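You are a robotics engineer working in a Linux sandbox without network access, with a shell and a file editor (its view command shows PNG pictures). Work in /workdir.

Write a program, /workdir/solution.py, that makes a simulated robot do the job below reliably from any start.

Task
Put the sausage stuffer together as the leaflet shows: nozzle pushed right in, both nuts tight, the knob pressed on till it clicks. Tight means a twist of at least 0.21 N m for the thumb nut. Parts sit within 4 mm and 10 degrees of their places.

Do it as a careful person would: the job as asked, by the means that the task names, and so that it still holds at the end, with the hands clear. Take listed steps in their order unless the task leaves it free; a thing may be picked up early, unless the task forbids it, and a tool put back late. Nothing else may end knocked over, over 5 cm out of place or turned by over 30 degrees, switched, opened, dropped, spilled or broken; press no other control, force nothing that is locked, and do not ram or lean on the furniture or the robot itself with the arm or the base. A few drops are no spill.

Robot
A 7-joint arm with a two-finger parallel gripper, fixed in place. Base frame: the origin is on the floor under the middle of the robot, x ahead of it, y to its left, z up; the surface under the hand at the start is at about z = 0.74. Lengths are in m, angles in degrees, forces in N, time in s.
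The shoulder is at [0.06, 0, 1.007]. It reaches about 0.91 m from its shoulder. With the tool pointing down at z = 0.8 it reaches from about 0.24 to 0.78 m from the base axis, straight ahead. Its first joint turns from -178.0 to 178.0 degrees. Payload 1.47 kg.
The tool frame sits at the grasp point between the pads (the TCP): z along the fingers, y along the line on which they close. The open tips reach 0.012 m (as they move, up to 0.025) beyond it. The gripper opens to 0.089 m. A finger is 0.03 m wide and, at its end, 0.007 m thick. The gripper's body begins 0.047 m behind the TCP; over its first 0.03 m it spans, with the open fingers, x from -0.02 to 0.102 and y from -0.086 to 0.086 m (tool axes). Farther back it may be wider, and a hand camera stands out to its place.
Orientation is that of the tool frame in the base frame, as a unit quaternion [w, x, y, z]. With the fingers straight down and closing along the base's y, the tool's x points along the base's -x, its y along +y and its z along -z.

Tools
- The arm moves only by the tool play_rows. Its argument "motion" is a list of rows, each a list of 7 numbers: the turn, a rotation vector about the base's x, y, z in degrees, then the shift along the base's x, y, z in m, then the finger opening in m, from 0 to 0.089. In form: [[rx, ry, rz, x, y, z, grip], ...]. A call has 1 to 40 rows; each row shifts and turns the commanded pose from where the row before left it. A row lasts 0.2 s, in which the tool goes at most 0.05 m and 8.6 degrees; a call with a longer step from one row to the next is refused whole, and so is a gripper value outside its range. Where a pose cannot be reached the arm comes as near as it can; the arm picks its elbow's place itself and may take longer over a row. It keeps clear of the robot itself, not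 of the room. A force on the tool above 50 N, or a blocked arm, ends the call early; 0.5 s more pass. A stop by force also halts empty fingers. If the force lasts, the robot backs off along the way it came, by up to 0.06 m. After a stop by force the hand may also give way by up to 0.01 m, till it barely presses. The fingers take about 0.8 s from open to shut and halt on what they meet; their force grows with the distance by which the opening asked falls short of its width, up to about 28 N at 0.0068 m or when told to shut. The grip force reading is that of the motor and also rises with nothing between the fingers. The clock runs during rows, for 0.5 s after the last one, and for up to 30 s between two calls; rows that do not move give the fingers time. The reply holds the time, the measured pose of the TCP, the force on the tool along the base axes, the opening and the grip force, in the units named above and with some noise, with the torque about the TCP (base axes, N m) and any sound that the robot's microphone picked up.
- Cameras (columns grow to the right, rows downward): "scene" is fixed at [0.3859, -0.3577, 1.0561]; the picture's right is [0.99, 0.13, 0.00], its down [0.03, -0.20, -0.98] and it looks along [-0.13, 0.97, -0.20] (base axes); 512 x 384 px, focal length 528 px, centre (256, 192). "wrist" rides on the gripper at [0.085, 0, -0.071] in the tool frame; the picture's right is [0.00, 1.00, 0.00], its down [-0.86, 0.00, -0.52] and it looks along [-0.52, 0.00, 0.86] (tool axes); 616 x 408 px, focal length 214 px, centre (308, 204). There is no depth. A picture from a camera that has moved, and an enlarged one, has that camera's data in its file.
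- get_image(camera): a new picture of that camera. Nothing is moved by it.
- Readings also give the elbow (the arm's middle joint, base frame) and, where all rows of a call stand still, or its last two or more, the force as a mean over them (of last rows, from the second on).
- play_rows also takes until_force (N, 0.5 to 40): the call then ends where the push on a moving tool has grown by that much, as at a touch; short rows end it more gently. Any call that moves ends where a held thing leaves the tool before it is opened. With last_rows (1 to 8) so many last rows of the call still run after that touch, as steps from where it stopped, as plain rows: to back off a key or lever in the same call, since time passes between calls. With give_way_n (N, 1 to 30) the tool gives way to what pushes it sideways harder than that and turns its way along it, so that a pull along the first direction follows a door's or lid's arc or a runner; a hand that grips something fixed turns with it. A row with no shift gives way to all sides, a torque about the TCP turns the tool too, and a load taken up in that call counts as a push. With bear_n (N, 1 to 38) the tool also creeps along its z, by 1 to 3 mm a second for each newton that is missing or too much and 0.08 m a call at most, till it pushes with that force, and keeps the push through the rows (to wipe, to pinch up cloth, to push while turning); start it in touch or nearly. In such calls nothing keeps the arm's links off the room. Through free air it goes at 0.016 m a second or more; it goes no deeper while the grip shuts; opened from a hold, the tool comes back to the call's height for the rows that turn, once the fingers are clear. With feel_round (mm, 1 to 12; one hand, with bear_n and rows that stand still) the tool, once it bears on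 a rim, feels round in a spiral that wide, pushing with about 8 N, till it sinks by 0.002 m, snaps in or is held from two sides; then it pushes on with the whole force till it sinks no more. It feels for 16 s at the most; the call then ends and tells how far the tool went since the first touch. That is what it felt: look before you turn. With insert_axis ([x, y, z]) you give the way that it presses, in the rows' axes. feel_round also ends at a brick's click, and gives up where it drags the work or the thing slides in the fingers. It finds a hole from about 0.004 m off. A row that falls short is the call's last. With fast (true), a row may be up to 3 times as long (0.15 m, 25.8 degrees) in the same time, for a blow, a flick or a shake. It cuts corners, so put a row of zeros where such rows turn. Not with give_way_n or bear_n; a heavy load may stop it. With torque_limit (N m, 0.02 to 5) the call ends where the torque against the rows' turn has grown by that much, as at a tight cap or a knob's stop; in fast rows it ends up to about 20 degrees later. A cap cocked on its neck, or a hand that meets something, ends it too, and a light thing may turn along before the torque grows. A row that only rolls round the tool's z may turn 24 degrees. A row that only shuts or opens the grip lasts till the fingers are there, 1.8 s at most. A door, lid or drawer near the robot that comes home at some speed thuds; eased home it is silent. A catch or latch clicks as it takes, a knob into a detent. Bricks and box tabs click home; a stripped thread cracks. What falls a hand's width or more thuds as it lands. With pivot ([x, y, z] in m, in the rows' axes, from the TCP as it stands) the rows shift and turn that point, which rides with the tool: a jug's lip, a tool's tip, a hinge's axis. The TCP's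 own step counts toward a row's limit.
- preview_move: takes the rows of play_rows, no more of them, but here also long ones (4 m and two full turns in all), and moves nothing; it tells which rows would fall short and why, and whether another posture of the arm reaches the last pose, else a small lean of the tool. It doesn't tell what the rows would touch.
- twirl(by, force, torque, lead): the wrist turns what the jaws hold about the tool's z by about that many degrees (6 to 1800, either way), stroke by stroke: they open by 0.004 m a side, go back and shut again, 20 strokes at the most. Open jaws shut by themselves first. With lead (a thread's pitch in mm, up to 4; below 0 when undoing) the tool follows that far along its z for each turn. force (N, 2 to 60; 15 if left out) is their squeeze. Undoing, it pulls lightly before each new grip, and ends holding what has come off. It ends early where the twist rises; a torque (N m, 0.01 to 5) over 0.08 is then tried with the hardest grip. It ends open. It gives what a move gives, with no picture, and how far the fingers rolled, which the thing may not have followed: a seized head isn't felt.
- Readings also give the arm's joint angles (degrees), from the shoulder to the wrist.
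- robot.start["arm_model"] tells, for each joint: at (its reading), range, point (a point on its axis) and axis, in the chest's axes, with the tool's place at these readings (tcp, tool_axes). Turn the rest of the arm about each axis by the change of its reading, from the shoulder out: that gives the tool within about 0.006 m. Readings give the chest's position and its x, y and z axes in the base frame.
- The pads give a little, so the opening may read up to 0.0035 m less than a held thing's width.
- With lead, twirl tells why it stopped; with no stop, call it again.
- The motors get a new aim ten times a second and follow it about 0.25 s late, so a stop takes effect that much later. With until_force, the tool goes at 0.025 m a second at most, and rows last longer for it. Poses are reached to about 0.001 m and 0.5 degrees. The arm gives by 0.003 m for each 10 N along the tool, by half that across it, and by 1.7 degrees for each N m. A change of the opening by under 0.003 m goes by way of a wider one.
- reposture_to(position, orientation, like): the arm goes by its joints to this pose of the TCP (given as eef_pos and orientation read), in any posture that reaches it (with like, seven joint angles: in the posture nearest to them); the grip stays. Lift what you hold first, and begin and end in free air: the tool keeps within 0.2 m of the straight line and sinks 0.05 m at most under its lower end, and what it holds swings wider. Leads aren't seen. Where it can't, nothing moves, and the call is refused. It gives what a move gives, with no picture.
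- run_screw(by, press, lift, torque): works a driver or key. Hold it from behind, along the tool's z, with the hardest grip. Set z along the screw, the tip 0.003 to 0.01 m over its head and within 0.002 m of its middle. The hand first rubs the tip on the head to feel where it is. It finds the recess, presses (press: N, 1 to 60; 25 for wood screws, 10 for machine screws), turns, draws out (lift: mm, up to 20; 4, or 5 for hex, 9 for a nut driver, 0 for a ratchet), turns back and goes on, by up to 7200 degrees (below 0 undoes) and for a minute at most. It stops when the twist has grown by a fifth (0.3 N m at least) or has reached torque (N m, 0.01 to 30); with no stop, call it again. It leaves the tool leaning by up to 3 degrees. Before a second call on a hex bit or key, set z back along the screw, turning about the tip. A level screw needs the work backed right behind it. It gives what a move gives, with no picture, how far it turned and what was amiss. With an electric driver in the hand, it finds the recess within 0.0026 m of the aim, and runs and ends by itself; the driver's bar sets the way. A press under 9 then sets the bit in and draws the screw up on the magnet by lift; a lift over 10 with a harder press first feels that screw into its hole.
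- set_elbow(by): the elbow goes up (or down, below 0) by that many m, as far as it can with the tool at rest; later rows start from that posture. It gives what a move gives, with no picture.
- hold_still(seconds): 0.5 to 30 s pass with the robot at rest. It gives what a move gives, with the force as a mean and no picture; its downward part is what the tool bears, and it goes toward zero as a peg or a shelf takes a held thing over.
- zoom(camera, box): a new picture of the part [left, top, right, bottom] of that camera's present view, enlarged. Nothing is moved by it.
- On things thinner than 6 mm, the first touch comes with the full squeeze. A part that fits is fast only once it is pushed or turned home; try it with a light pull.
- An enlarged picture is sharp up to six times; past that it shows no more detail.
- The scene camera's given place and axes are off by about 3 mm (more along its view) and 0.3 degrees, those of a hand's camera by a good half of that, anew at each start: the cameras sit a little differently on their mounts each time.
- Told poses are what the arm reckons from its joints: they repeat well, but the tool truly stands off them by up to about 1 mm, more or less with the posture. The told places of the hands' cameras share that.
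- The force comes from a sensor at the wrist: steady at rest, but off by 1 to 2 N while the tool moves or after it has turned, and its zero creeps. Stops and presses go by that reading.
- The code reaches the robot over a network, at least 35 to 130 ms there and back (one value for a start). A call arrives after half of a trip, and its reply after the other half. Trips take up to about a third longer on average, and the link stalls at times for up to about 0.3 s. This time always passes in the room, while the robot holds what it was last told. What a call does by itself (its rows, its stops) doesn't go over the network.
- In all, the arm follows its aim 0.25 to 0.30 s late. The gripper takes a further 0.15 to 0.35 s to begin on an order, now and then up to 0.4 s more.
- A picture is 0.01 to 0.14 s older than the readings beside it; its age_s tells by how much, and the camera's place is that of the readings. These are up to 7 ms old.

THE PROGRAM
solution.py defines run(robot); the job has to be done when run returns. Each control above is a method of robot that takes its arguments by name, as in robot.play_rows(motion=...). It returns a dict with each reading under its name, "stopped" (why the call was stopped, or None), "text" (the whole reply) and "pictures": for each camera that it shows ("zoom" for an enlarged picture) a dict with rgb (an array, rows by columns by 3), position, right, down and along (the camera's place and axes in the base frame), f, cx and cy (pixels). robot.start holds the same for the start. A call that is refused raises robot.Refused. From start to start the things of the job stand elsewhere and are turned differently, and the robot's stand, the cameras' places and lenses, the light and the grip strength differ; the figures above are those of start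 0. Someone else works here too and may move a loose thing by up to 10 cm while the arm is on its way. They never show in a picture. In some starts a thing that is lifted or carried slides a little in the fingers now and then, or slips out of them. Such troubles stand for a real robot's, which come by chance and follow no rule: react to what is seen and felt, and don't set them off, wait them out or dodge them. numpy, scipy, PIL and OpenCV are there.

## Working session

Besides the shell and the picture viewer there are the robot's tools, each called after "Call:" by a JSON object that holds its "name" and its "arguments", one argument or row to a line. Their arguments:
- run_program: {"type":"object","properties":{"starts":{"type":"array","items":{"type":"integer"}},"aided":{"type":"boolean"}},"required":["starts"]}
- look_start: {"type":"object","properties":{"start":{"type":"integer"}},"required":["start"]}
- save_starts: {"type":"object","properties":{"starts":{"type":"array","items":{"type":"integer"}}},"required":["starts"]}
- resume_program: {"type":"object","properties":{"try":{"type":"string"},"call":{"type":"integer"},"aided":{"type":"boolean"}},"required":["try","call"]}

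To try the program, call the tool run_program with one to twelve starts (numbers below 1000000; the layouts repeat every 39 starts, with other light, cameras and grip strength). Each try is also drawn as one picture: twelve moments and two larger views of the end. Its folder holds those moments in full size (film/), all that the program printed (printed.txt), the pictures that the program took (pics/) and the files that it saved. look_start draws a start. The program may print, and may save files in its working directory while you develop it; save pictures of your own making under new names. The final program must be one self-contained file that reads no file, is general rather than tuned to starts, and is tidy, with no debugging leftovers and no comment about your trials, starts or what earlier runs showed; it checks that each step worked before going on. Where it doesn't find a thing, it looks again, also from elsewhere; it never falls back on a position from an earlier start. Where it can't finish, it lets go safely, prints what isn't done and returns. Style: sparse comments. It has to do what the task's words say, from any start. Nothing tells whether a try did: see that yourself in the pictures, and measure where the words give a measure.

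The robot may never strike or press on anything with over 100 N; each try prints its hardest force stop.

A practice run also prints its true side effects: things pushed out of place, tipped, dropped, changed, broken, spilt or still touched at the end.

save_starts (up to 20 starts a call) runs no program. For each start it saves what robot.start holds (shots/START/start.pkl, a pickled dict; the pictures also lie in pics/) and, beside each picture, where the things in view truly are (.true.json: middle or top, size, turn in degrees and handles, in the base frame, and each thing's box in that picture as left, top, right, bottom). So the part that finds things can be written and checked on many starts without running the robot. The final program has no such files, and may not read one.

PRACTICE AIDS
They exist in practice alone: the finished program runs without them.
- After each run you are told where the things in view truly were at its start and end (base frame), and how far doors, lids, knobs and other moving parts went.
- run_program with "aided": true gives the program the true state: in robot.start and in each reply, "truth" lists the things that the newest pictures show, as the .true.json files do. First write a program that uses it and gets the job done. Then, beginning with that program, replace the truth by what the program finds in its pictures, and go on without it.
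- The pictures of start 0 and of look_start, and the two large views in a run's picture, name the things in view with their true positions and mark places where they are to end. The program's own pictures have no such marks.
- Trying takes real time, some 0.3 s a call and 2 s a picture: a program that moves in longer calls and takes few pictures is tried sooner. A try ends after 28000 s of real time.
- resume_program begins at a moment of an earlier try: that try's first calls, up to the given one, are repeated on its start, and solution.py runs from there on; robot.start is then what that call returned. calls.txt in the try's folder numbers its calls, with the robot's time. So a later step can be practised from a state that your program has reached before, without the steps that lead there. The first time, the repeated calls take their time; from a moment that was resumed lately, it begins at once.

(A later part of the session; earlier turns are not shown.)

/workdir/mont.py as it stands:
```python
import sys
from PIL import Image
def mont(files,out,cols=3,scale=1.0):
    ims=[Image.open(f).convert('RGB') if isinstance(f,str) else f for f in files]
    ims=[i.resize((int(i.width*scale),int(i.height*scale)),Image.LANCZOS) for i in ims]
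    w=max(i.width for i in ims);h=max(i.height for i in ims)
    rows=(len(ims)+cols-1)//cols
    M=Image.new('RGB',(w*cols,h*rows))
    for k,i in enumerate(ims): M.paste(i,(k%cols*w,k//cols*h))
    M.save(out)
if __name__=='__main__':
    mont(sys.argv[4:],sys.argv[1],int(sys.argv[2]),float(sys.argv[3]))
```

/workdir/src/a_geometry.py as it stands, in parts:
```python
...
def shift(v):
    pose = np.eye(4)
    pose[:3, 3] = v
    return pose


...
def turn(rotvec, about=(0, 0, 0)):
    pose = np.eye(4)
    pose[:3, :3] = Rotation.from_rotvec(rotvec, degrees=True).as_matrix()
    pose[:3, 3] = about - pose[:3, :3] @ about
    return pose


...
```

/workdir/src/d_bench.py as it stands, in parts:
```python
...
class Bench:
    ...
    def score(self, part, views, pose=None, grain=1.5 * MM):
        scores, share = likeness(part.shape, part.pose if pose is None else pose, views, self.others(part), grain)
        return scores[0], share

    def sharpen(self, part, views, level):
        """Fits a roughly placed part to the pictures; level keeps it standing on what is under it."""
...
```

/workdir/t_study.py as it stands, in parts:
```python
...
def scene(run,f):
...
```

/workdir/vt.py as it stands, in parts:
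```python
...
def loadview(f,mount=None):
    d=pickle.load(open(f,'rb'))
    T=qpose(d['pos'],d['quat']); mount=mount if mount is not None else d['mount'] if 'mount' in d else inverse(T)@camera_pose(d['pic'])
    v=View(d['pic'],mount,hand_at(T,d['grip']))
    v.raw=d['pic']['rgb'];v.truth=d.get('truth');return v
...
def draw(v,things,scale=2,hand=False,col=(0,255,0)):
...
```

```bash
cd /workdir && cat src/c_arm.py; cat t_study.py; cat ed.py
```

```text
# ---------------------------------------------------------------- the arm

SHOULDER = np.array([0.06, 0, 1.007])
UPPER_ARM, FOREARM, WRIST_OFFSET, HAND_LENGTH = 0.2977, 0.3512, 0.076, 0.247
WIDE_OPEN = 0.088
TOUCH = 6


class Failure(Exception):
    """The job cannot be finished."""


class Upset(Exception):
    """A step went wrong in a way that a new look and a new try may mend."""


class Slip(Upset):
    """The part is not in the fingers."""


class Jam(Upset):
    """The part does not come back out of its seat."""


def tool_pose(position, azimuth, lean=0):
    """Fingers down, camera side toward azimuth, finger tips swung toward that side by lean."""
    azimuth, lean = np.broadcast_arrays(azimuth, lean)
    angles = np.stack([azimuth, -lean, np.full(lean.shape, 180)], -1)
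    pose = np.tile(np.eye(4), lean.shape + (1, 1))
    rotations = Rotation.from_euler('ZYX', angles.reshape(-1, 3), degrees=True)
    pose[..., :3, :3] = rotations.as_matrix().reshape(lean.shape + (3, 3))
    pose[..., :3, 3] = position
    return pose


def heading(azimuth):
    return np.stack([np.cos(np.radians(azimuth)), np.sin(np.radians(azimuth)), 0 * azimuth], -1)


def station(pose):
    """A tool pose as seen from the shoulder: radius, bearing, height, camera side, lean."""
    arm = pose[..., :3, 3] - SHOULDER
    azimuth = bearing(pose[..., :3, 1]) + 90
    lean = np.degrees(np.arctan2((pose[..., :3, 2] * heading(azimuth)).sum(-1), -pose[..., 2, 2]))
    return np.stack([np.hypot(arm[..., 0], arm[..., 1]), bearing(arm), pose[..., 2, 3],
                     wrap(azimuth - bearing(arm)), lean], -1)


def at_station(stations):
    radius, direction, height, side, lean = np.moveaxis(stations, -1, 0)
    position = SHOULDER * [1, 1, 0] + heading(direction) * radius[..., None] + Z * height[..., None]
    return tool_pose(position, direction + side, lean)


def posture(pose):
    """Joint angles with the elbow straight up, and a strain that passes 1 where that posture fails."""
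    def about(axis, a, b):
        return np.degrees(np.arctan2((np.cross(a, b) * axis).sum(-1), (a * b).sum(-1)))

    fingers = pose[..., :3, 2]
    flange = pose[..., :3, 3] - HAND_LENGTH * fingers - SHOULDER
    offset = unit(flange * [1, 1, 0])
    for _ in range(6):
        wrist = flange - WRIST_OFFSET * offset
        span, flat = np.linalg.norm(wrist, axis=-1), np.hypot(wrist[..., 0], wrist[..., 1])
        rise = np.degrees(np.arctan2(wrist[..., 2], flat))
        at_wrist, at_shoulder = (np.degrees(np.arccos(np.clip((a * a + span ** 2 - b * b) / (2 * a * span), -1, 1)))
                                 for a, b in ((FOREARM, UPPER_ARM), (UPPER_ARM, FOREARM)))
        pitch = np.radians(rise - at_wrist - 12.75)[..., None]
        forearm = heading(bearing(wrist)) * np.cos(pitch) + Z * np.sin(pitch)
        hinge = unit(np.cross(forearm, fingers))
        offset = np.cross(fingers, hinge)
    q2 = 90 - rise - at_shoulder - 10.15
    q5 = about(forearm, heading(bearing(wrist) + 90), hinge)
    q6 = angle_between(forearm, fingers)
    q7 = about(fingers, offset, pose[..., :3, 0])
    joints = np.stack([bearing(wrist), q2, 0 * q2, at_wrist + at_shoulder + 22.9, q5, q6, q7], -1)
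    camera = pose[..., :3, 3] + pose[..., :3, :3] @ np.array([0.1, 0, -0.07]) - SHOULDER
    limits = [(span - 0.60) / 0.043, (0.19 - span) / 0.05, (0.16 - flat) / 0.05, (24 - q6) / 12, (abs(q5) - 60) / 35,
              (abs(q7) - 150) / 28, (0.16 - np.hypot(camera[..., 0], camera[..., 1])) / 0.06]
    return joints, np.maximum(np.max(limits, 0), 0)


class Arm:
    """Moves the robot and takes its pictures."""

    def __init__(self, robot):
        self.robot, self.reading = robot, robot.start
        self.aim, self.opening = self.pose, WIDE_OPEN
        self.clicked = False
        self.wrist_view, self.scene_view = (
            View(picture, inverse(self.pose) @ camera_pose(picture), self.hand)
            for picture in (robot.start['pictures']['wrist'], robot.start['pictures']['scene']))

    @property
    def pose(self):
        pose = shift(self.reading['eef_pos'])
        pose[:3, :3] = Rotation.from_quat(np.roll(self.reading['orientation'], -1)).as_matrix()
        return pose

    @property
    def width(self):
        return self.reading['grip_width']

    @property
    def hand(self):
        return hand_at(self.pose, self.width)

    def look(self, points=None, margin=0):
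        """A new picture from the hand, enlarged round the points if any are given."""
        whole = self.wrist_view
        if points is None:
            return View(self.robot.get_image(camera='wrist')['pictures']['wrist'], whole.mount, self.hand)
        points = np.reshape(points, (-1, 1, 3)) + margin * np.r_[np.eye(3), -np.eye(3)]
        pixels = whole.project(apply(whole.hand.pose @ inverse(self.pose), points))[0].clip(0, whole.size)
        low, high = pixels.min((0, 1)) - 8, pixels.max((0, 1)) + 8
        half = whole.size / 2 * np.clip(((high - low) / whole.size).max(), 1 / 6, 1)
        middle = ((low + high) / 2).clip(half, whole.size - half)
        box = np.r_[middle - half, middle + half].clip(0, np.tile(whole.size, 2))
        return View(self.robot.zoom(camera='wrist', box=box.tolist())['pictures']['zoom'], whole.mount, self.hand)

    def call(self, control, **arguments):
        """Runs one of the robot's controls; True if it was cut short."""
        self.reading = getattr(self.robot, control)(**arguments)
        stopped, text = self.reading['stopped'] or '', self.reading['text']
        cut_short = bool(stopped) or 'out of reach' in text
        self.clicked |= bool(re.search('heard:.*(snap|click)', text))
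        if cut_short or control != 'play_rows' or 'bear_n' in arguments:
            self.aim = self.pose
        if 'left the tool' in stopped:
            raise Slip('the part slipped out of the fingers')
        if 'passed its limit' in stopped or 'blocked' in stopped:
            raise Upset(stopped)
        return cut_short

    def play(self, steps, **options):
        """Plays steps (turn and shift); True if they were cut short."""
        rows = [[*map(float, step), float(self.opening)] for step in steps]
        return any(self.call('play_rows', motion=rows[i:i + 40], **options) for i in range(0, len(rows), 40))

    def follow(self, poses, stride=0.035, rest=0, **options):
        steps = []
        for pose in poses:
            spin, slide = difference(self.aim, pose)
            count = int(max(np.linalg.norm(slide) / stride, np.linalg.norm(spin) / 8.3)) + 1
            steps += [np.r_[spin, slide] / count] * count
            self.aim = pose
        return self.play(steps + [np.zeros(6)] * rest, **options)

    def nudge(self, by, stride=0.012):
        self.follow([shift(by) @ self.aim], stride, rest=1)

    def place_exactly(self, pose):
        self.follow([pose], 0.015, rest=1)
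        slide = difference(self.pose, pose)[1]
        if 0.8 * MM < np.linalg.norm(slide) < 5 * MM:
            self.play([np.r_[0, 0, 0, 0.7 * slide], np.zeros(6)])

    def feel(self, by, force=TOUCH, stride=0.004):
        """Shifts the tool until it meets something; True if it did."""
        return self.follow([shift(by) @ self.aim], stride, until_force=force)

    def grip(self, opening):
        self.opening = min(opening, WIDE_OPEN)
        self.play([np.zeros(6)])

    def unwind(self, position, side):
        """Rolls the upright tool round to that camera side, the way that the last joint allows."""
        azimuth = bearing(self.aim[:3, 1]) + 90
        by_joint = self.reading['joint angles'][6] + side
        roll = by_joint + wrap(bearing(position - SHOULDER) + side - azimuth - by_joint)
        self.follow(tool_pose(position, azimuth + roll * np.linspace(0, 1, int(abs(roll) / 8) + 2)), rest=1)

    def repose(self, pose):
        """Goes to pose by the joints, ending with the elbow up."""
        quaternion = np.roll(Rotation.from_matrix(pose[:3, :3]).as_quat(), 1)
        self.call('reposture_to', position=pose[:3, 3].tolist(), orientation=quaternion.tolist(),
                  like=posture(pose)[0].tolist())
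# replay all study pairs of some runs offline against the truth
from vt import *
import re, multiprocessing as mp
log=lambda *a:None
def scene(run,f):
    b=Bench(); tr={}; fs=[g for g in sorted(glob.glob(f'{run}/v*.pkl'))]
    for g in [g for g in fs if g<=f][-14:]+[f]:
        for t in pickle.load(open(g,'rb'))['truth'] or []: tr[t['name']]=t
    for g in fs[:8]:
        for t in pickle.load(open(g,'rb'))['truth'] or []: tr.setdefault(t['name'],t)
    for t in tr.values():
        n=t['name'].split()[-1]
        if n in ('board','frame','piston','barrel','crossbar') and t['tilt']<3: getattr(b,n).pose=from_truth(t).pose
    if b.board.pose is None: b.board.pose=b.frame.pose@shift([0,-0.03,0])
    if b.board.pose[:3,1]@b.board.pose[:3,3]<0: b.board.pose=b.board.pose@turn(Z*180)
    return b,tr
def cases(run):
    pics=[]; out=[]; seen=[]
    for l in open(run+'/log.txt'):
        m=re.match(r'\s+#(\d+) pic .*study',l)
        if m: pics.append(f'{run}/v{int(m[1]):03d}.pkl')
        m=re.match(r'\s+@ (.*) studied (\S+)',l)
        if m: out.append((run,m[1],pics[-2:],m[2]))
    return out
def one(c):
    run,name,fs,old=c; b,tr=scene(run,fs[-1]); vs=[loadview(f) for f in fs]; p=[p for p in b.parts if p.name==name][0]
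    # the spot that was looked at
    o=[v.eye for v in vs]; d=[unit(v.pose[:3,:3]@np.r_[(v.size/2-v.middle)/v.f,1]) for v in vs]
    c=np.mean([v.hand.pose[:3,3] for v in vs],0)
    A=sum(np.eye(3)-np.outer(x,x) for x in d); c2=np.linalg.solve(A,sum((np.eye(3)-np.outer(x,x))@e for x,e in zip(d,o)))
    if np.linalg.norm((c2-c)[:2])>0.03: c=c2
    ts=[t for v in vs for t in v.truth if t['name'].split()[-1]==name.split()[-1]]
    t=min(ts,key=lambda t:np.linalg.norm((t['centre']-c)[:2]),default=None)
    near=t is not None and np.linalg.norm((t['centre']-c)[:2])<0.035
    if near and np.linalg.norm((t['centre']-c)[:2])>0.015: c=np.array(t['centre'])+[0.008,-0.008,0]
    t0=time.time(); sc,p.pose=b.match(p,vs,c,10*p.grain,(*p.tilts,*p.leanings))
    err=np.linalg.norm(p.centre-t['centre'])*1000 if p.pose is not None and t else 999
    good=(err<5 and abs(p.tilt-t['tilt'])<8 or err<5 and 'ring' in name and abs(180-p.tilt-t['tilt'])<8) and sc>p.enough if near else sc<p.enough or err<5
    return good,f"{fs[0][5:]} {name} near={near} old={old} new={sc:.2f} err={err:.0f} tilt={p.tilt if p.pose is not None else -1:.0f}/{t and t['tilt']} {time.time()-t0:.0f}s"
if __name__=='__main__':
    cs=[c for r in sys.argv[1:] for c in cases(r.rstrip('/'))]; n=0
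    with mp.Pool(2) as pool:
        for good,m in pool.imap(one,cs):
            n+=good
            print("ok " if good else "BAD",m,flush=True)
    print(n,len(cs))
def sub(f,a,b):
    f='/workdir/src/'+f; s=open(f).read(); assert s.count(a)==1,(f,a,s.count(a)); open(f,'w').write(s.replace(a,b))
```

```bash
cd /workdir && sleep 100; tail -n +63 tmp/study025.txt; cat vt.py t_dbg.py; ps aux | grep t_study | wc -l
```

```text
ok  025_start48/v017.pkl barrel near=True old=0.66 new=0.66 err=1 tilt=0/0 4s
ok  025_start48/v021.pkl piston near=True old=0.75 new=0.75 err=1 tilt=0/0 3s
ok  025_start48/v025.pkl knob near=True old=0.94 new=0.94 err=1 tilt=0/0 1s
ok  025_start48/v029.pkl first nut near=True old=0.84 new=0.86 err=1 tilt=3/0 1s
ok  025_start48/v110.pkl nozzle near=True old=0.83 new=0.82 err=2 tilt=95/95 2s
ok  025_start48/v182.pkl crossbar near=True old=0.90 new=0.90 err=2 tilt=0/0 2s
BAD 025_start48/v213.pkl first nut near=True old=0.89 new=0.00 err=999 tilt=-1/0 1s
BAD 025_start48/v221.pkl first nut near=True old=0.90 new=0.00 err=999 tilt=-1/0 1s
ok  025_start48/v228.pkl first nut near=True old=0.86 new=0.86 err=1 tilt=4/0 1s
ok  025_start48/v235.pkl first nut near=True old=0.90 new=0.90 err=1 tilt=3/0 1s
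ok  025_start48/v243.pkl first nut near=True old=0.90 new=0.91 err=1 tilt=3/0 1s
ok  025_start48/v251.pkl first nut near=True old=0.88 new=0.88 err=1 tilt=3/0 1s
ok  025_start48/v258.pkl first nut near=True old=0.91 new=0.91 err=1 tilt=3/0 1s
ok  025_start48/v265.pkl first nut near=True old=0.89 new=0.89 err=0 tilt=4/0 1s
ok  025_start48/v273.pkl first nut near=True old=0.91 new=0.90 err=1 tilt=3/0 1s
ok  025_start48/v281.pkl first nut near=True old=0.89 new=0.89 err=1 tilt=8/0 1s
ok  025_start48/v308.pkl first nut near=True old=0.81 new=0.80 err=1 tilt=43/43 1s
BAD 025_start48/v370.pkl second nut near=True old=0.96 new=0.19 err=15 tilt=180/0 1s
BAD 025_start48/v414.pkl stop ring near=True old=0.98 new=0.00 err=999 tilt=-1/0 1s
BAD 025_start48/v459.pkl knob near=True old=0.81 new=0.00 err=999 tilt=-1/180 1s
BAD 025_start48/v481.pkl knob near=True old=0.86 new=0.00 err=999 tilt=-1/180 1s
ok  025_start48/v488.pkl knob near=False old=0.00 new=0.00 err=999 tilt=-1/180 1s
BAD 025_start48/v501.pkl knob near=True old=0.80 new=0.00 err=999 tilt=-1/180 1s
BAD 025_start48/v522.pkl knob near=True old=0.80 new=0.80 err=5 tilt=41/180 1s
ok  025_start48/v559.pkl knob near=False old=0.25 new=0.25 err=993 tilt=0/180 2s
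ok  025_start48/v563.pkl knob near=False old=0.15 new=0.00 err=999 tilt=-1/180 1s
ok  025_start48/v567.pkl knob near=False old=0.22 new=0.21 err=1061 tilt=0/180 1s
ok  025_start48/v571.pkl knob near=False old=0.29 new=0.29 err=957 tilt=87/180 2s
ok  025_start48/v575.pkl knob near=False old=0.14 new=0.00 err=999 tilt=-1/180 1s
ok  025_start48/v587.pkl knob near=False old=0.31 new=0.31 err=958 tilt=95/180 2s
ok  025_start48/v591.pkl knob near=False old=0.28 new=0.27 err=931 tilt=60/180 2s
ok  025_start48/v595.pkl knob near=False old=0.27 new=0.28 err=996 tilt=96/180 2s
ok  025_start48/v599.pkl knob near=False old=0.00 new=0.00 err=999 tilt=-1/180 1s
ok  025_start48/v603.pkl knob near=False old=0.27 new=0.29 err=975 tilt=85/180 2s
ok  025_start48/v615.pkl knob near=False old=0.20 new=0.19 err=1217 tilt=43/180 1s
ok  025_start48/v619.pkl knob near=False old=0.36 new=0.37 err=933 tilt=0/180 2s
ok  025_start48/v623.pkl knob near=False old=0.29 new=0.29 err=959 tilt=93/180 2s
ok  025_start48/v627.pkl knob near=False old=0.26 new=0.27 err=992 tilt=93/180 2s
ok  025_start48/v631.pkl knob near=False old=0.19 new=0.11 err=1172 tilt=21/180 1s
ok  025_start49/v019.pkl crossbar near=True old=0.88 new=0.88 err=1 tilt=3/0 1s
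ok  025_start49/v023.pkl barrel near=True old=0.64 new=0.64 err=1 tilt=0/0 5s
ok  025_start49/v048.pkl barrel near=False old=0.26 new=0.39 err=79 tilt=10/30 5s
BAD 025_start49/v052.pkl barrel near=True old=0.60 new=0.59 err=23 tilt=29/30 7s
ok  025_start49/v073.pkl barrel near=True old=0.52 new=0.52 err=1 tilt=0/0 4s
ok  025_start49/v120.pkl nozzle near=True old=0.77 new=0.77 err=3 tilt=96/95 2s
ok  025_start49/v165.pkl piston near=False old=0.36 new=0.36 err=493 tilt=99/63 2s
BAD 025_start49/v169.pkl piston near=True old=0.35 new=0.45 err=24 tilt=83/63 3s
ok  025_start49/v173.pkl piston near=False old=0.32 new=0.31 err=105 tilt=92/63 3s
ok  025_start49/v177.pkl piston near=False old=0.37 new=0.29 err=444 tilt=100/63 2s
ok  025_start49/v183.pkl piston near=False old=0.36 new=0.16 err=343 tilt=103/63 3s
BAD 025_start49/v195.pkl piston near=True old=0.36 new=0.44 err=13 tilt=74/63 3s
ok  025_start49/v201.pkl piston near=False old=0.17 new=0.00 err=999 tilt=-1/63 2s
ok  025_start49/v206.pkl piston near=False old=0.14 new=0.16 err=519 tilt=0/63 2s
ok  025_start49/v211.pkl piston near=False old=0.40 new=0.35 err=430 tilt=88/63 2s
ok  025_start49/v215.pkl piston near=False old=0.40 new=0.31 err=240 tilt=99/63 3s
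ok  025_start49/v227.pkl piston near=False old=0.41 new=0.41 err=465 tilt=95/63 2s
ok  025_start49/v231.pkl piston near=False old=0.27 new=0.17 err=491 tilt=0/63 2s
ok  025_start49/v236.pkl piston near=False old=0.25 new=0.24 err=558 tilt=97/63 2s
ok  025_start49/v240.pkl piston near=False old=0.43 new=0.43 err=139 tilt=102/63 3s
ok  025_start49/v244.pkl piston near=False old=0.39 new=0.33 err=89 tilt=0/63 3s
ok  025_start50/v017.pkl barrel near=True old=0.57 new=0.57 err=2 tilt=0/0 4s
ok  025_start50/v021.pkl stop ring near=True old=0.91 new=0.92 err=0 tilt=0/0 1s
ok  025_start50/v028.pkl barrel near=False old=0.23 new=0.22 err=45 tilt=35/0 3s
ok  025_start50/v039.pkl barrel near=True old=0.58 new=0.59 err=2 tilt=0/0 3s
ok  025_start50/v062.pkl barrel near=True old=0.58 new=0.58 err=2 tilt=0/0 4s
ok  025_start50/v152.pkl piston near=False old=0.19 new=0.26 err=490 tilt=99/100 2s
ok  025_start50/v156.pkl piston near=False old=0.37 new=0.37 err=570 tilt=100/100 2s
ok  025_start50/v160.pkl piston near=False old=0.14 new=0.14 err=637 tilt=0/100 2s
ok  025_start50/v164.pkl piston near=True old=0.60 new=0.60 err=1 tilt=100/100 3s
BAD 025_start50/v184.pkl piston near=True old=0.50 new=0.50 err=1 tilt=98/98 3s
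ok  025_start50/v190.pkl piston near=False old=0.19 new=0.20 err=497 tilt=90/98 2s
ok  025_start50/v194.pkl piston near=False old=0.28 new=0.27 err=91 tilt=88/98 3s
ok  025_start50/v198.pkl piston near=False old=0.14 new=0.27 err=459 tilt=96/98 2s
ok  025_start50/v202.pkl piston near=False old=0.35 new=0.34 err=615 tilt=97/98 2s
ok  025_start50/v216.pkl piston near=False old=0.24 new=0.22 err=246 tilt=102/98 2s
ok  025_start50/v222.pkl piston near=False old=0.32 new=0.32 err=147 tilt=95/98 3s
BAD 025_start50/v226.pkl piston near=True old=0.51 new=0.56 err=20 tilt=110/98 3s
BAD 025_start50/v230.pkl piston near=True old=0.51 new=0.51 err=1 tilt=98/98 3s
ok  025_start50/v234.pkl piston near=False old=0.31 new=0.34 err=149 tilt=94/98 3s
ok  025_start50/v246.pkl piston near=False old=0.25 new=0.25 err=107 tilt=27/98 3s
ok  025_start50/v250.pkl piston near=False old=0.14 new=0.14 err=603 tilt=0/98 3s
ok  025_start50/v254.pkl piston near=False old=0.22 new=0.22 err=273 tilt=0/98 3s
BAD 025_start50/v258.pkl piston near=True old=0.49 new=0.48 err=1 tilt=98/98 3s
BAD 025_start50/v262.pkl piston near=True old=0.51 new=0.51 err=1 tilt=98/98 3s
ok  025_start51/v017.pkl barrel near=True old=0.48 new=0.49 err=4 tilt=0/0 6s
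ok  025_start51/v021.pkl piston near=True old=0.79 new=0.79 err=1 tilt=0/0 2s
ok  025_start51/v025.pkl stop ring near=True old=0.94 new=0.94 err=1 tilt=0/0 1s
ok  025_start51/v032.pkl barrel near=False old=0.35 new=0.35 err=57 tilt=6/0 8s
ok  025_start51/v043.pkl barrel near=True old=0.69 new=0.69 err=1 tilt=0/0 4s
ok  025_start51/v093.pkl nozzle near=True old=0.73 new=0.72 err=3 tilt=95/95 2s
ok  025_start51/v159.pkl crossbar near=True old=0.91 new=0.91 err=1 tilt=0/0 2s
ok  025_start51/v204.pkl first nut near=True old=0.91 new=0.91 err=1 tilt=42/42 1s
ok  025_start51/v246.pkl first nut near=True old=0.62 new=0.68 err=1 tilt=32/32 1s
ok  025_start51/v266.pkl first nut near=True old=0.61 new=0.60 err=2 tilt=34/34 1s
ok  025_start51/v283.pkl first nut near=True old=0.62 new=0.61 err=2 tilt=16/10 1s
BAD 025_start51/v300.pkl first nut near=True old=0.66 new=0.64 err=3 tilt=19/10 1s
BAD 025_start51/v317.pkl first nut near=True old=0.64 new=0.63 err=4 tilt=32/9 1s
ok  025_start51/v334.pkl first nut near=True old=0.55 new=0.56 err=1 tilt=14/9 1s
ok  025_start53/v019.pkl barrel near=True old=0.61 new=0.61 err=1 tilt=0/0 4s
BAD 025_start53/v138.pkl crossbar near=True old=0.87 new=0.87 err=3 tilt=3/17 2s
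BAD 025_start53/v156.pkl crossbar near=True old=0.87 new=0.87 err=3 tilt=5/17 2s
BAD 025_start53/v176.pkl crossbar near=True old=0.85 new=0.91 err=1 tilt=20/29 2s
ok  025_start53/v193.pkl crossbar near=True old=0.98 new=0.98 err=0 tilt=5/0 2s
ok  025_start53/v212.pkl crossbar near=True old=0.99 new=0.99 err=1 tilt=2/0 2s
ok  025_start53/v260.pkl first nut near=False old=0.00 new=0.00 err=999 tilt=-1/0 1s
ok  025_start53/v264.pkl first nut near=False old=0.00 new=0.00 err=999 tilt=-1/0 1s
141 168
# offline helpers
import pickle,glob,json,time,sys
src=''.join(open(f).read() for f in sorted(glob.glob('/workdir/src/[a-y]_*.py')))
exec(compile(src,'core','exec'))
from PIL import Image
from mont import mont
def qpose(p,q):
    T=shift(p);T[:3,:3]=Rotation.from_quat([*q[1:],q[0]]).as_matrix();return T
def loadview(f,mount=None):
    d=pickle.load(open(f,'rb'))
    T=qpose(d['pos'],d['quat']); mount=mount if mount is not None else d['mount'] if 'mount' in d else inverse(T)@camera_pose(d['pic'])
    v=View(d['pic'],mount,hand_at(T,d['grip']))
    v.raw=d['pic']['rgb'];v.truth=d.get('truth');return v
SH={'frame':FRAME,'barrel':BARREL,'nozzle':NOZZLE,'piston':PISTON,'crossbar':CROSSBAR,'nut':NUT,'ring':RING,'knob':KNOB,'board':BOARD}
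def from_truth(t):
    n=t['name'].split()[-1]
    if n not in SH: return None
    th=Thing(n,SH[n]); R=turn(Z*t['yaw'])
    if n=='nozzle': R=R@turn(X*90)
    elif t['tilt']>5: R=R@turn(X*t['tilt'])
    th.pose=shift(t['centre'])@R@shift(-th.middle)
    if n=='board': th.pose[2,3]=BOARD_TOP
    elif t['tilt']<5: th.pose[2,3]=t['foot_top_z'][0]
    return th
def draw(v,things,scale=2,hand=False,col=(0,255,0)):
    im=cv2.resize(v.raw,None,fx=scale,fy=scale,interpolation=cv2.INTER_CUBIC)
    for t in things:
        if t.pose is None: continue
        p,n,_=v.edge_points(t.shape,t.pose,[o for o in things if o is not t and o.pose is not None and o.name!='board'])
        for u in v.project(p)[0]: cv2.circle(im,tuple(int(x) for x in (u*scale-0.5)*8),6,col,-1,cv2.LINE_AA,3)
    if hand:
        h=v.hand; r=h.shape.outline(apply(inverse(h.pose),v.eye))
        u,d=v.project(apply(h.pose,r[:,:3]))
        for w in u[d>0.01]: cv2.circle(im,tuple(int(x) for x in w*scale),2,(255,0,255),-1)
    return Image.fromarray(im)
from t_study import *
run,name,n1,n2=sys.argv[1:5]; run='runs/'+run
fs=[f'{run}/v{int(n):03d}.pkl' for n in (n1,n2)]
b,tr=scene(run,fs[-1]); vs=[loadview(f) for f in fs]; p=[p for p in b.parts if p.name.endswith(name)][0]
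t=[t for v in vs for t in v.truth if t['name'].split()[-1]==name][0]; print(t['centre'],t['tilt'],t['yaw'])
sh=Bench.sharpen
def sh2(self,part,views,level):
    a=part.pose; r=likeness(part.bulk,a,views,self.others(part),part.grain,most=50)[0][0]; sh(self,part,views,level)
    print('guess tilt %.0f rough %.2f err'%(angle_between(a[:3,2],Z),r),np.round((apply(a,part.middle)-t['centre'])*1000),'-> tilt %.0f'%part.tilt,np.round((part.centre-t['centre'])*1000),'plaus',self.plausible(part),'score %.2f %.2f'%self.score(part,views))
Bench.sharpen=sh2
for d in ([0.008,-0.008,0],[-0.003,0.002,0]):
    sc,p.pose=b.match(p,vs,np.array(t['centre'])+d,10*p.grain,(*p.tilts,*p.leanings)); print('=>',sc)
mont([draw(v,[p],1) for v in vs],'tmp/a.png',2,1)
1
```

```bash
cd /workdir && export OMP_NUM_THREADS=1; grep -n "knob" runs/025_start48/log.txt | head -30; python3 t_dbg.py 025_start48 knob 522 524; grep -n "#52[0-9] " runs/025_start48/log.txt | cut -c1-150
```

```text
34:   @ knob candidate 0.59 c=[409.9  91.6 771. ] tilt=0.0 yaw=-0.0 ERR=[-1.1 -1.4  0. ] true tilt=0 yaw=-50.0
40:   @ knob studied 0.94 c=[410.8  92.1 770.7] tilt=0.1 yaw=100.8 ERR=[-0.2 -0.9 -0.3] true tilt=0 yaw=-50.0
635:STEP knob clicked on
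638:   @ knob refit 0.79 moved 0.5 c=[411.   92.5 770.7] tilt=0.1 yaw=100.8 ERR=[ 0.  -0.5 -0.3] true tilt=0 yaw=-50.0
644:   @ knob gripped, 65 edges c=[410.7  93.5 770.7] tilt=0.1 yaw=100.8 ERR=[-0.3  0.5 -0.3] true tilt=0 yaw=-51.0
647:   hold knob 0.99 [-0. -0.  0.] [0. 0. 0.]
648:   @ knob held c=[410.3  93.1 800.6] tilt=0.1 yaw=100.8 ERR=[ 0.3  0.1 -0.4] true tilt=0 yaw=-51.0
658:   @ knob candidate 0.72 c=[536.  253.4 770.8] tilt=75.2 yaw=-140.2 ERR=[-0.  -2.6 -0.2] true tilt=180 yaw=8.0
664:   @ knob studied 0.81 c=[537.4 253.6 767. ] tilt=34.0 yaw=-159.1 ERR=[ 1.4 -2.4 -4. ] true tilt=180 yaw=8.0
667:   @ knob refit 0.55 moved 2.9 c=[537.3 253.4 764. ] tilt=36.5 yaw=-159.2 ERR=[ 1.3 -2.6 -7. ] true tilt=180 yaw=8.0
673:   @ knob gripped, 52 edges c=[538.3 253.8 764. ] tilt=36.5 yaw=-159.0 ERR=[ 1.3 -2.2 -7. ] true tilt=180 yaw=8.0
676:   hold knob 1.0 [0. 0. 0.] [-0.  0.  0.]
677:   @ knob held c=[537.8 253.6 783.1] tilt=36.5 yaw=-159.0 ERR=[ 1.8 -1.4 -6.9] true tilt=180 yaw=8.0
680:   hold knob 0.97 [-0.  0.  0.] [ 0.  0. -0.]
681:   @ knob held c=[543.  248.1 784.9] tilt=0.5 yaw=-165.2 ERR=[-1.   3.1 -6.1] true tilt=143 yaw=5.0
685:   short knob -1.0
689:   @ knob refit 0.30 moved 5.2 c=[537.9 249.7 771. ] tilt=0.0 yaw=-165.2 ERR=[-0.1 -9.3  0. ] true tilt=180 yaw=2.0
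695:   @ knob studied 0.86 c=[541.3 260.1 765.7] tilt=39.0 yaw=-40.2 ERR=[ 3.3  1.1 -5.3] true tilt=180 yaw=2.0
698:   @ knob refit 0.01 moved 0.7 c=[541.3 260.3 765. ] tilt=37.6 yaw=-40.7 ERR=[11.3 63.3 -6. ] true tilt=180 yaw=1.0
704:   @ knob studied 0.00 none
712:   @ knob candidate 0.86 c=[525.1 172.  771. ] tilt=0.0 yaw=0.0 ERR=[-0.9  1.   0. ] true tilt=180 yaw=1.0
719:   @ knob studied 0.80 c=[526.1 173.1 765.7] tilt=37.7 yaw=16.9 ERR=[ 0.1  2.1 -5.3] true tilt=180 yaw=1.0
722:   @ knob refit 0.69 moved 0.3 c=[526.2 173.3 765.6] tilt=36.9 yaw=15.7 ERR=[ 0.2  2.3 -5.4] true tilt=180 yaw=1.0
728:   @ knob gripped, 46 edges c=[525.8 173.2 765.6] tilt=36.9 yaw=15.9 ERR=[-0.2  1.2 -5.4] true tilt=180 yaw=1.0
731:   hold knob 0.99 [ 0. -0.  0.] [-0.  0. -0.]
732:   @ knob held c=[526.5 173.7 782.4] tilt=36.9 yaw=15.9 ERR=[-0.5  1.7 -5.6] true tilt=180 yaw=1.0
735:   hold knob 0.95 [ 0. -0.  0.] [-0. -0. -0.]
736:   @ knob held c=[521.8 183.1 785.6] tilt=0.4 yaw=14.9 ERR=[-0.2 -1.9 -5.4] true tilt=143 yaw=0.0
739:   short knob 0.3
743:   @ knob refit 0.32 moved 5.5 c=[521. 178. 771.] tilt=0.0 yaw=14.9 ERR=[-3.  9.  0.] true tilt=180 yaw=-1.0
[0.524, 0.169, 0.771] 180 -1.0
guess tilt 0 rough 0.60 err [-0.  2.  0.] -> tilt 0 [-1. -0.  0.] plaus True score 0.55 1.00
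guess tilt 57 rough 0.77 err [-0.  2.  1.] -> tilt 57 [-1.  2. -4.] plaus True score 0.71 1.00
guess tilt 57 rough 0.79 err [ 2. -3.  1.] -> tilt 58 [ 1. -3. -3.] plaus True score 0.77 1.00
guess tilt 57 rough 0.75 err [-0.  2.  1.] -> tilt 55 [-2.  2. -3.] plaus True score 0.82 1.00
guess tilt 180 rough 0.75 err [-2.  0.  0.] -> tilt 180 [-0. -0.  0.] plaus True score 0.74 1.00
guess tilt 90 rough 0.45 err [-0.  2.  4.] -> tilt 76 [-1.  2. -5.] plaus True score 0.64 1.00
guess tilt 90 rough 0.49 err [ 2. -3.  4.] -> tilt 80 [ 1. -2. -6.] plaus False score 0.64 1.00
guess tilt 90 rough 0.49 err [2. 0. 4.] -> tilt 77 [ 1. -1. -7.] plaus False score 0.56 1.00
guess tilt 14 rough 0.58 err [-0.  2.  2.] -> tilt 19 [-0.  1. -8.] plaus False score 0.94 1.00
guess tilt 14 rough 0.55 err [-0.  2.  2.] -> tilt 19 [-1.  1. -8.] plaus False score 0.93 1.00
guess tilt 14 rough 0.52 err [-0.  2.  2.] -> tilt 23 [ 1.  1. -8.] plaus False score 0.94 1.00
guess tilt 28 rough 0.60 err [-0.  2.  3.] -> tilt 24 [ 1.  0. -8.] plaus False score 0.94 1.00
guess tilt 28 rough 0.61 err [-0.  2.  3.] -> tilt 19 [-1.  1. -8.] plaus False score 0.94 1.00
guess tilt 28 rough 0.64 err [-0.  2.  3.] -> tilt 21 [-1.  1. -7.] plaus False score 0.94 1.00
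guess tilt 45 rough 0.77 err [-0.  2.  2.] -> tilt 44 [-1.  2. -5.] plaus True score 0.82 1.00
guess tilt 45 rough 0.79 err [-0.  2.  2.] -> tilt 43 [-1.  2. -5.] plaus True score 0.81 1.00
guess tilt 45 rough 0.72 err [-2.  0.  2.] -> tilt 52 [-3.  1. -1.] plaus True score 0.83 1.00
guess tilt 68 rough 0.61 err [-0.  2.  2.] -> tilt 61 [-1.  1.  1.] plaus True score 0.75 1.00
guess tilt 68 rough 0.63 err [ 2. -3.  2.] -> tilt 63 [ 1. -2.  1.] plaus True score 0.76 1.00
guess tilt 68 rough 0.59 err [-2.  0.  2.] -> tilt 62 [-2.  1.  1.] plaus True score 0.72 1.00
guess tilt 82 rough 0.48 err [-2.  0.  4.] -> tilt 79 [-2. -2. -6.] plaus False score 0.57 1.00
guess tilt 115 rough 0.42 err [2. 3. 7.] -> tilt 131 [ 2.  2. -2.] plaus False score 0.67 1.00
guess tilt 135 rough 0.56 err [2. 3. 6.] -> tilt 150 [ 1.  2. -0.] plaus True score 0.71 1.00
guess tilt 135 rough 0.55 err [2. 3. 6.] -> tilt 149 [2. 2. 0.] plaus True score 0.75 1.00
guess tilt 135 rough 0.58 err [3. 2. 6.] -> tilt 148 [ 2.  1. -1.] plaus True score 0.75 1.00
guess tilt 157 rough 0.74 err [-0.  2.  4.] -> tilt 168 [-1.  1.  0.] plaus True score 0.72 1.00
guess tilt 157 rough 0.73 err [-0.  2.  4.] -> tilt 167 [-1.  1.  0.] plaus True score 0.73 1.00
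guess tilt 157 rough 0.77 err [-0.  2.  4.] -> tilt 168 [-1.  1.  0.] plaus True score 0.71 1.00
guess tilt 52 rough 0.84 err [-3.  1. -1.] -> tilt 58 [-2.  1. -4.] plaus True score 0.77 1.00
guess tilt 44 rough 0.84 err [-1.  2. -5.] -> tilt 44 [-1.  2. -5.] plaus True score 0.83 1.00
guess tilt 55 rough 0.82 err [-2.  2. -3.] -> tilt 52 [-1.  2. -2.] plaus True score 0.86 1.00
=> 0.8063466629831992
guess tilt 0 rough 0.60 err [-1.  2.  0.] -> tilt 0 [-1. -0.  0.] plaus True score 0.55 1.00
guess tilt 0 rough 0.58 err [ 0. -3.  0.] -> tilt 0 [-1. -0.  0.] plaus True score 0.55 1.00
guess tilt 57 rough 0.79 err [-1.  2.  1.] -> tilt 51 [-1.  3. -2.] plaus True score 0.84 1.00
guess tilt 57 rough 0.76 err [-1.  2.  1.] -> tilt 57 [-2.  2. -4.] plaus True score 0.79 1.00
guess tilt 57 rough 0.79 err [ 0. -3.  1.] -> tilt 58 [ 1. -3. -3.] plaus True score 0.78 1.00
guess tilt 180 rough 0.74 err [-1. -1.  0.] -> tilt 180 [-0. -0.  0.] plaus True score 0.74 1.00
guess tilt 90 rough 0.45 err [ 3. -3.  4.] -> tilt 80 [ 1. -2. -6.] plaus False score 0.64 1.00
guess tilt 90 rough 0.48 err [-1.  2.  4.] -> tilt 76 [-2.  1. -5.] plaus False score 0.65 1.00
guess tilt 90 rough 0.49 err [-1. -1.  4.] -> tilt 81 [-0. -3. -4.] plaus True score 0.64 1.00
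guess tilt 14 rough 0.60 err [0. 0. 2.] -> tilt 18 [-0.  1. -8.] plaus False score 0.93 1.00
guess tilt 14 rough 0.58 err [ 0. -3.  2.] -> tilt 0 [ -0.  -0. -12.] plaus False score 0.93 1.00
guess tilt 14 rough 0.57 err [ 0. -3.  2.] -> tilt 1 [ -0.  -0. -12.] plaus False score 0.92 1.00
guess tilt 28 rough 0.67 err [-1.  2.  3.] -> tilt 20 [-1.  1. -8.] plaus False score 0.95 1.00
guess tilt 28 rough 0.64 err [ 0. -3.  3.] -> tilt 36 [-1. -2. -6.] plaus False score 0.82 1.00
guess tilt 28 rough 0.65 err [ 2. -4.  3.] -> tilt 22 [ 1. -2. -9.] plaus False score 0.93 1.00
guess tilt 45 rough 0.76 err [-1.  2.  2.] -> tilt 51 [-1.  3. -2.] plaus True score 0.84 1.00
guess tilt 45 rough 0.75 err [-1.  2.  2.] -> tilt 44 [-2.  1. -5.] plaus True score 0.83 1.00
guess tilt 45 rough 0.75 err [-3.  0.  2.] -> tilt 45 [-2.  1. -5.] plaus True score 0.83 1.00
guess tilt 68 rough 0.68 err [ 0. -3.  2.] -> tilt 64 [-0. -2.  1.] plaus True score 0.73 1.00
guess tilt 68 rough 0.64 err [ 2. -1.  2.] -> tilt 63 [ 1.  0. -2.] plaus True score 0.60 1.00
guess tilt 68 rough 0.64 err [ 2. -1.  2.] -> tilt 63 [ 1. -2.  1.] plaus True score 0.77 1.00
guess tilt 135 rough 0.56 err [ 5. -1.  6.] -> tilt 147 [ 3. -1.  0.] plaus True score 0.72 1.00
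guess tilt 135 rough 0.57 err [0. 4. 6.] -> tilt 149 [ 1.  3. -1.] plaus True score 0.70 1.00
guess tilt 135 rough 0.56 err [ 3. -3.  6.] -> tilt 135 [ 3. -2. -1.] plaus True score 0.66 1.00
guess tilt 157 rough 0.74 err [-1.  2.  4.] -> tilt 168 [-1.  1.  0.] plaus True score 0.72 1.00
guess tilt 157 rough 0.71 err [2. 2. 4.] -> tilt 166 [1. 1. 0.] plaus True score 0.70 1.00
guess tilt 157 rough 0.76 err [2. 2. 4.] -> tilt 167 [1. 0. 0.] plaus True score 0.73 1.00
guess tilt 51 rough 0.84 err [-1.  3. -2.] -> tilt 51 [-1.  3. -2.] plaus True score 0.85 1.00
guess tilt 51 rough 0.83 err [-1.  3. -2.] -> tilt 51 [-1.  3. -2.] plaus True score 0.84 1.00
guess tilt 45 rough 0.84 err [-2.  1. -5.] -> tilt 34 [-2.  1. -5.] plaus True score 0.85 1.00
=> 0.7989781837796268
744:  #520 go<travel<views_round t=1145/1624 p=[0.5202, 0.1776, 0.9836] F=[0.3, 0.2, 0.0] g=0.0619 q=[51, 4, -31, 110, 2, 66, -82] 
745:  #521 grip<views_round<study t=1146/1625 p=[0.5201, 0.1777, 0.9835] F=[0.1, 0.1, 0.0] g=0.0878 q=[51, 4, -31, 110, 2, 66, -82] 
746:  #522 pic wrist f=1092 look<views_round<study
747:  #523 go<travel<views_round t=1152/1630 p=[0.521, 0.1777, 0.9828] F=[1.0, 0.7, -0.2] g=0.0878 q=[61, 6, -41, 109, 4, 67, 77] 
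748:  #524 pic wrist f=1219 look<views_round<study
750:  #525 go<travel<take t=1157/1636 p=[0.5253, 0.1635, 0.8329] F=[1.1, 0.5, 0.2] g=0.0619 q=[47, 23, -38, 116, 39, 59, 49] 
751:  #526 pic wrist f=983 look<refit<take
753:  #527 pic wrist f=214 look<check_surroundings<take
754:  #528 take<carry<bring t=1158/1641 p=[0.5253, 0.1643, 0.8314] F=[0.7, 0.0, -0.3] g=0.0619 q=[47, 23, -38, 116, 40, 58, 50] 
755:  #529 feel<take<carry t=1161/1644 p=[0.5253, 0.1636, 0.7831] F=[0.3, 0.3, 0.1] g=0.0619 q=[44, 29, -35, 116, 45, 54, 45] 
```

```bash
cd /workdir && export OMP_NUM_THREADS=1; cat > t_k.py <<'E'
from t_study import *
run='runs/025_start48'; fs=[f'{run}/v522.pkl',f'{run}/v524.pkl']
b,tr=scene(run,fs[-1]); vs=[loadview(f) for f in fs]; p=b.knob
p.pose=shift([0.524,0.169,0.771])@turn(X*180)@shift(-p.middle)
b.sharpen(p,vs,True); print(p.centre,b.score(p,vs))
mont([draw(v,[p],1) for v in vs]+[Image.fromarray(v.raw) for v in vs],'tmp/a.png',2,1)
E
python3 t_k.py
```

```text
[0.52354153 0.16850883 0.771     ] (np.float64(0.7361696656277985), np.float64(1.0))
```

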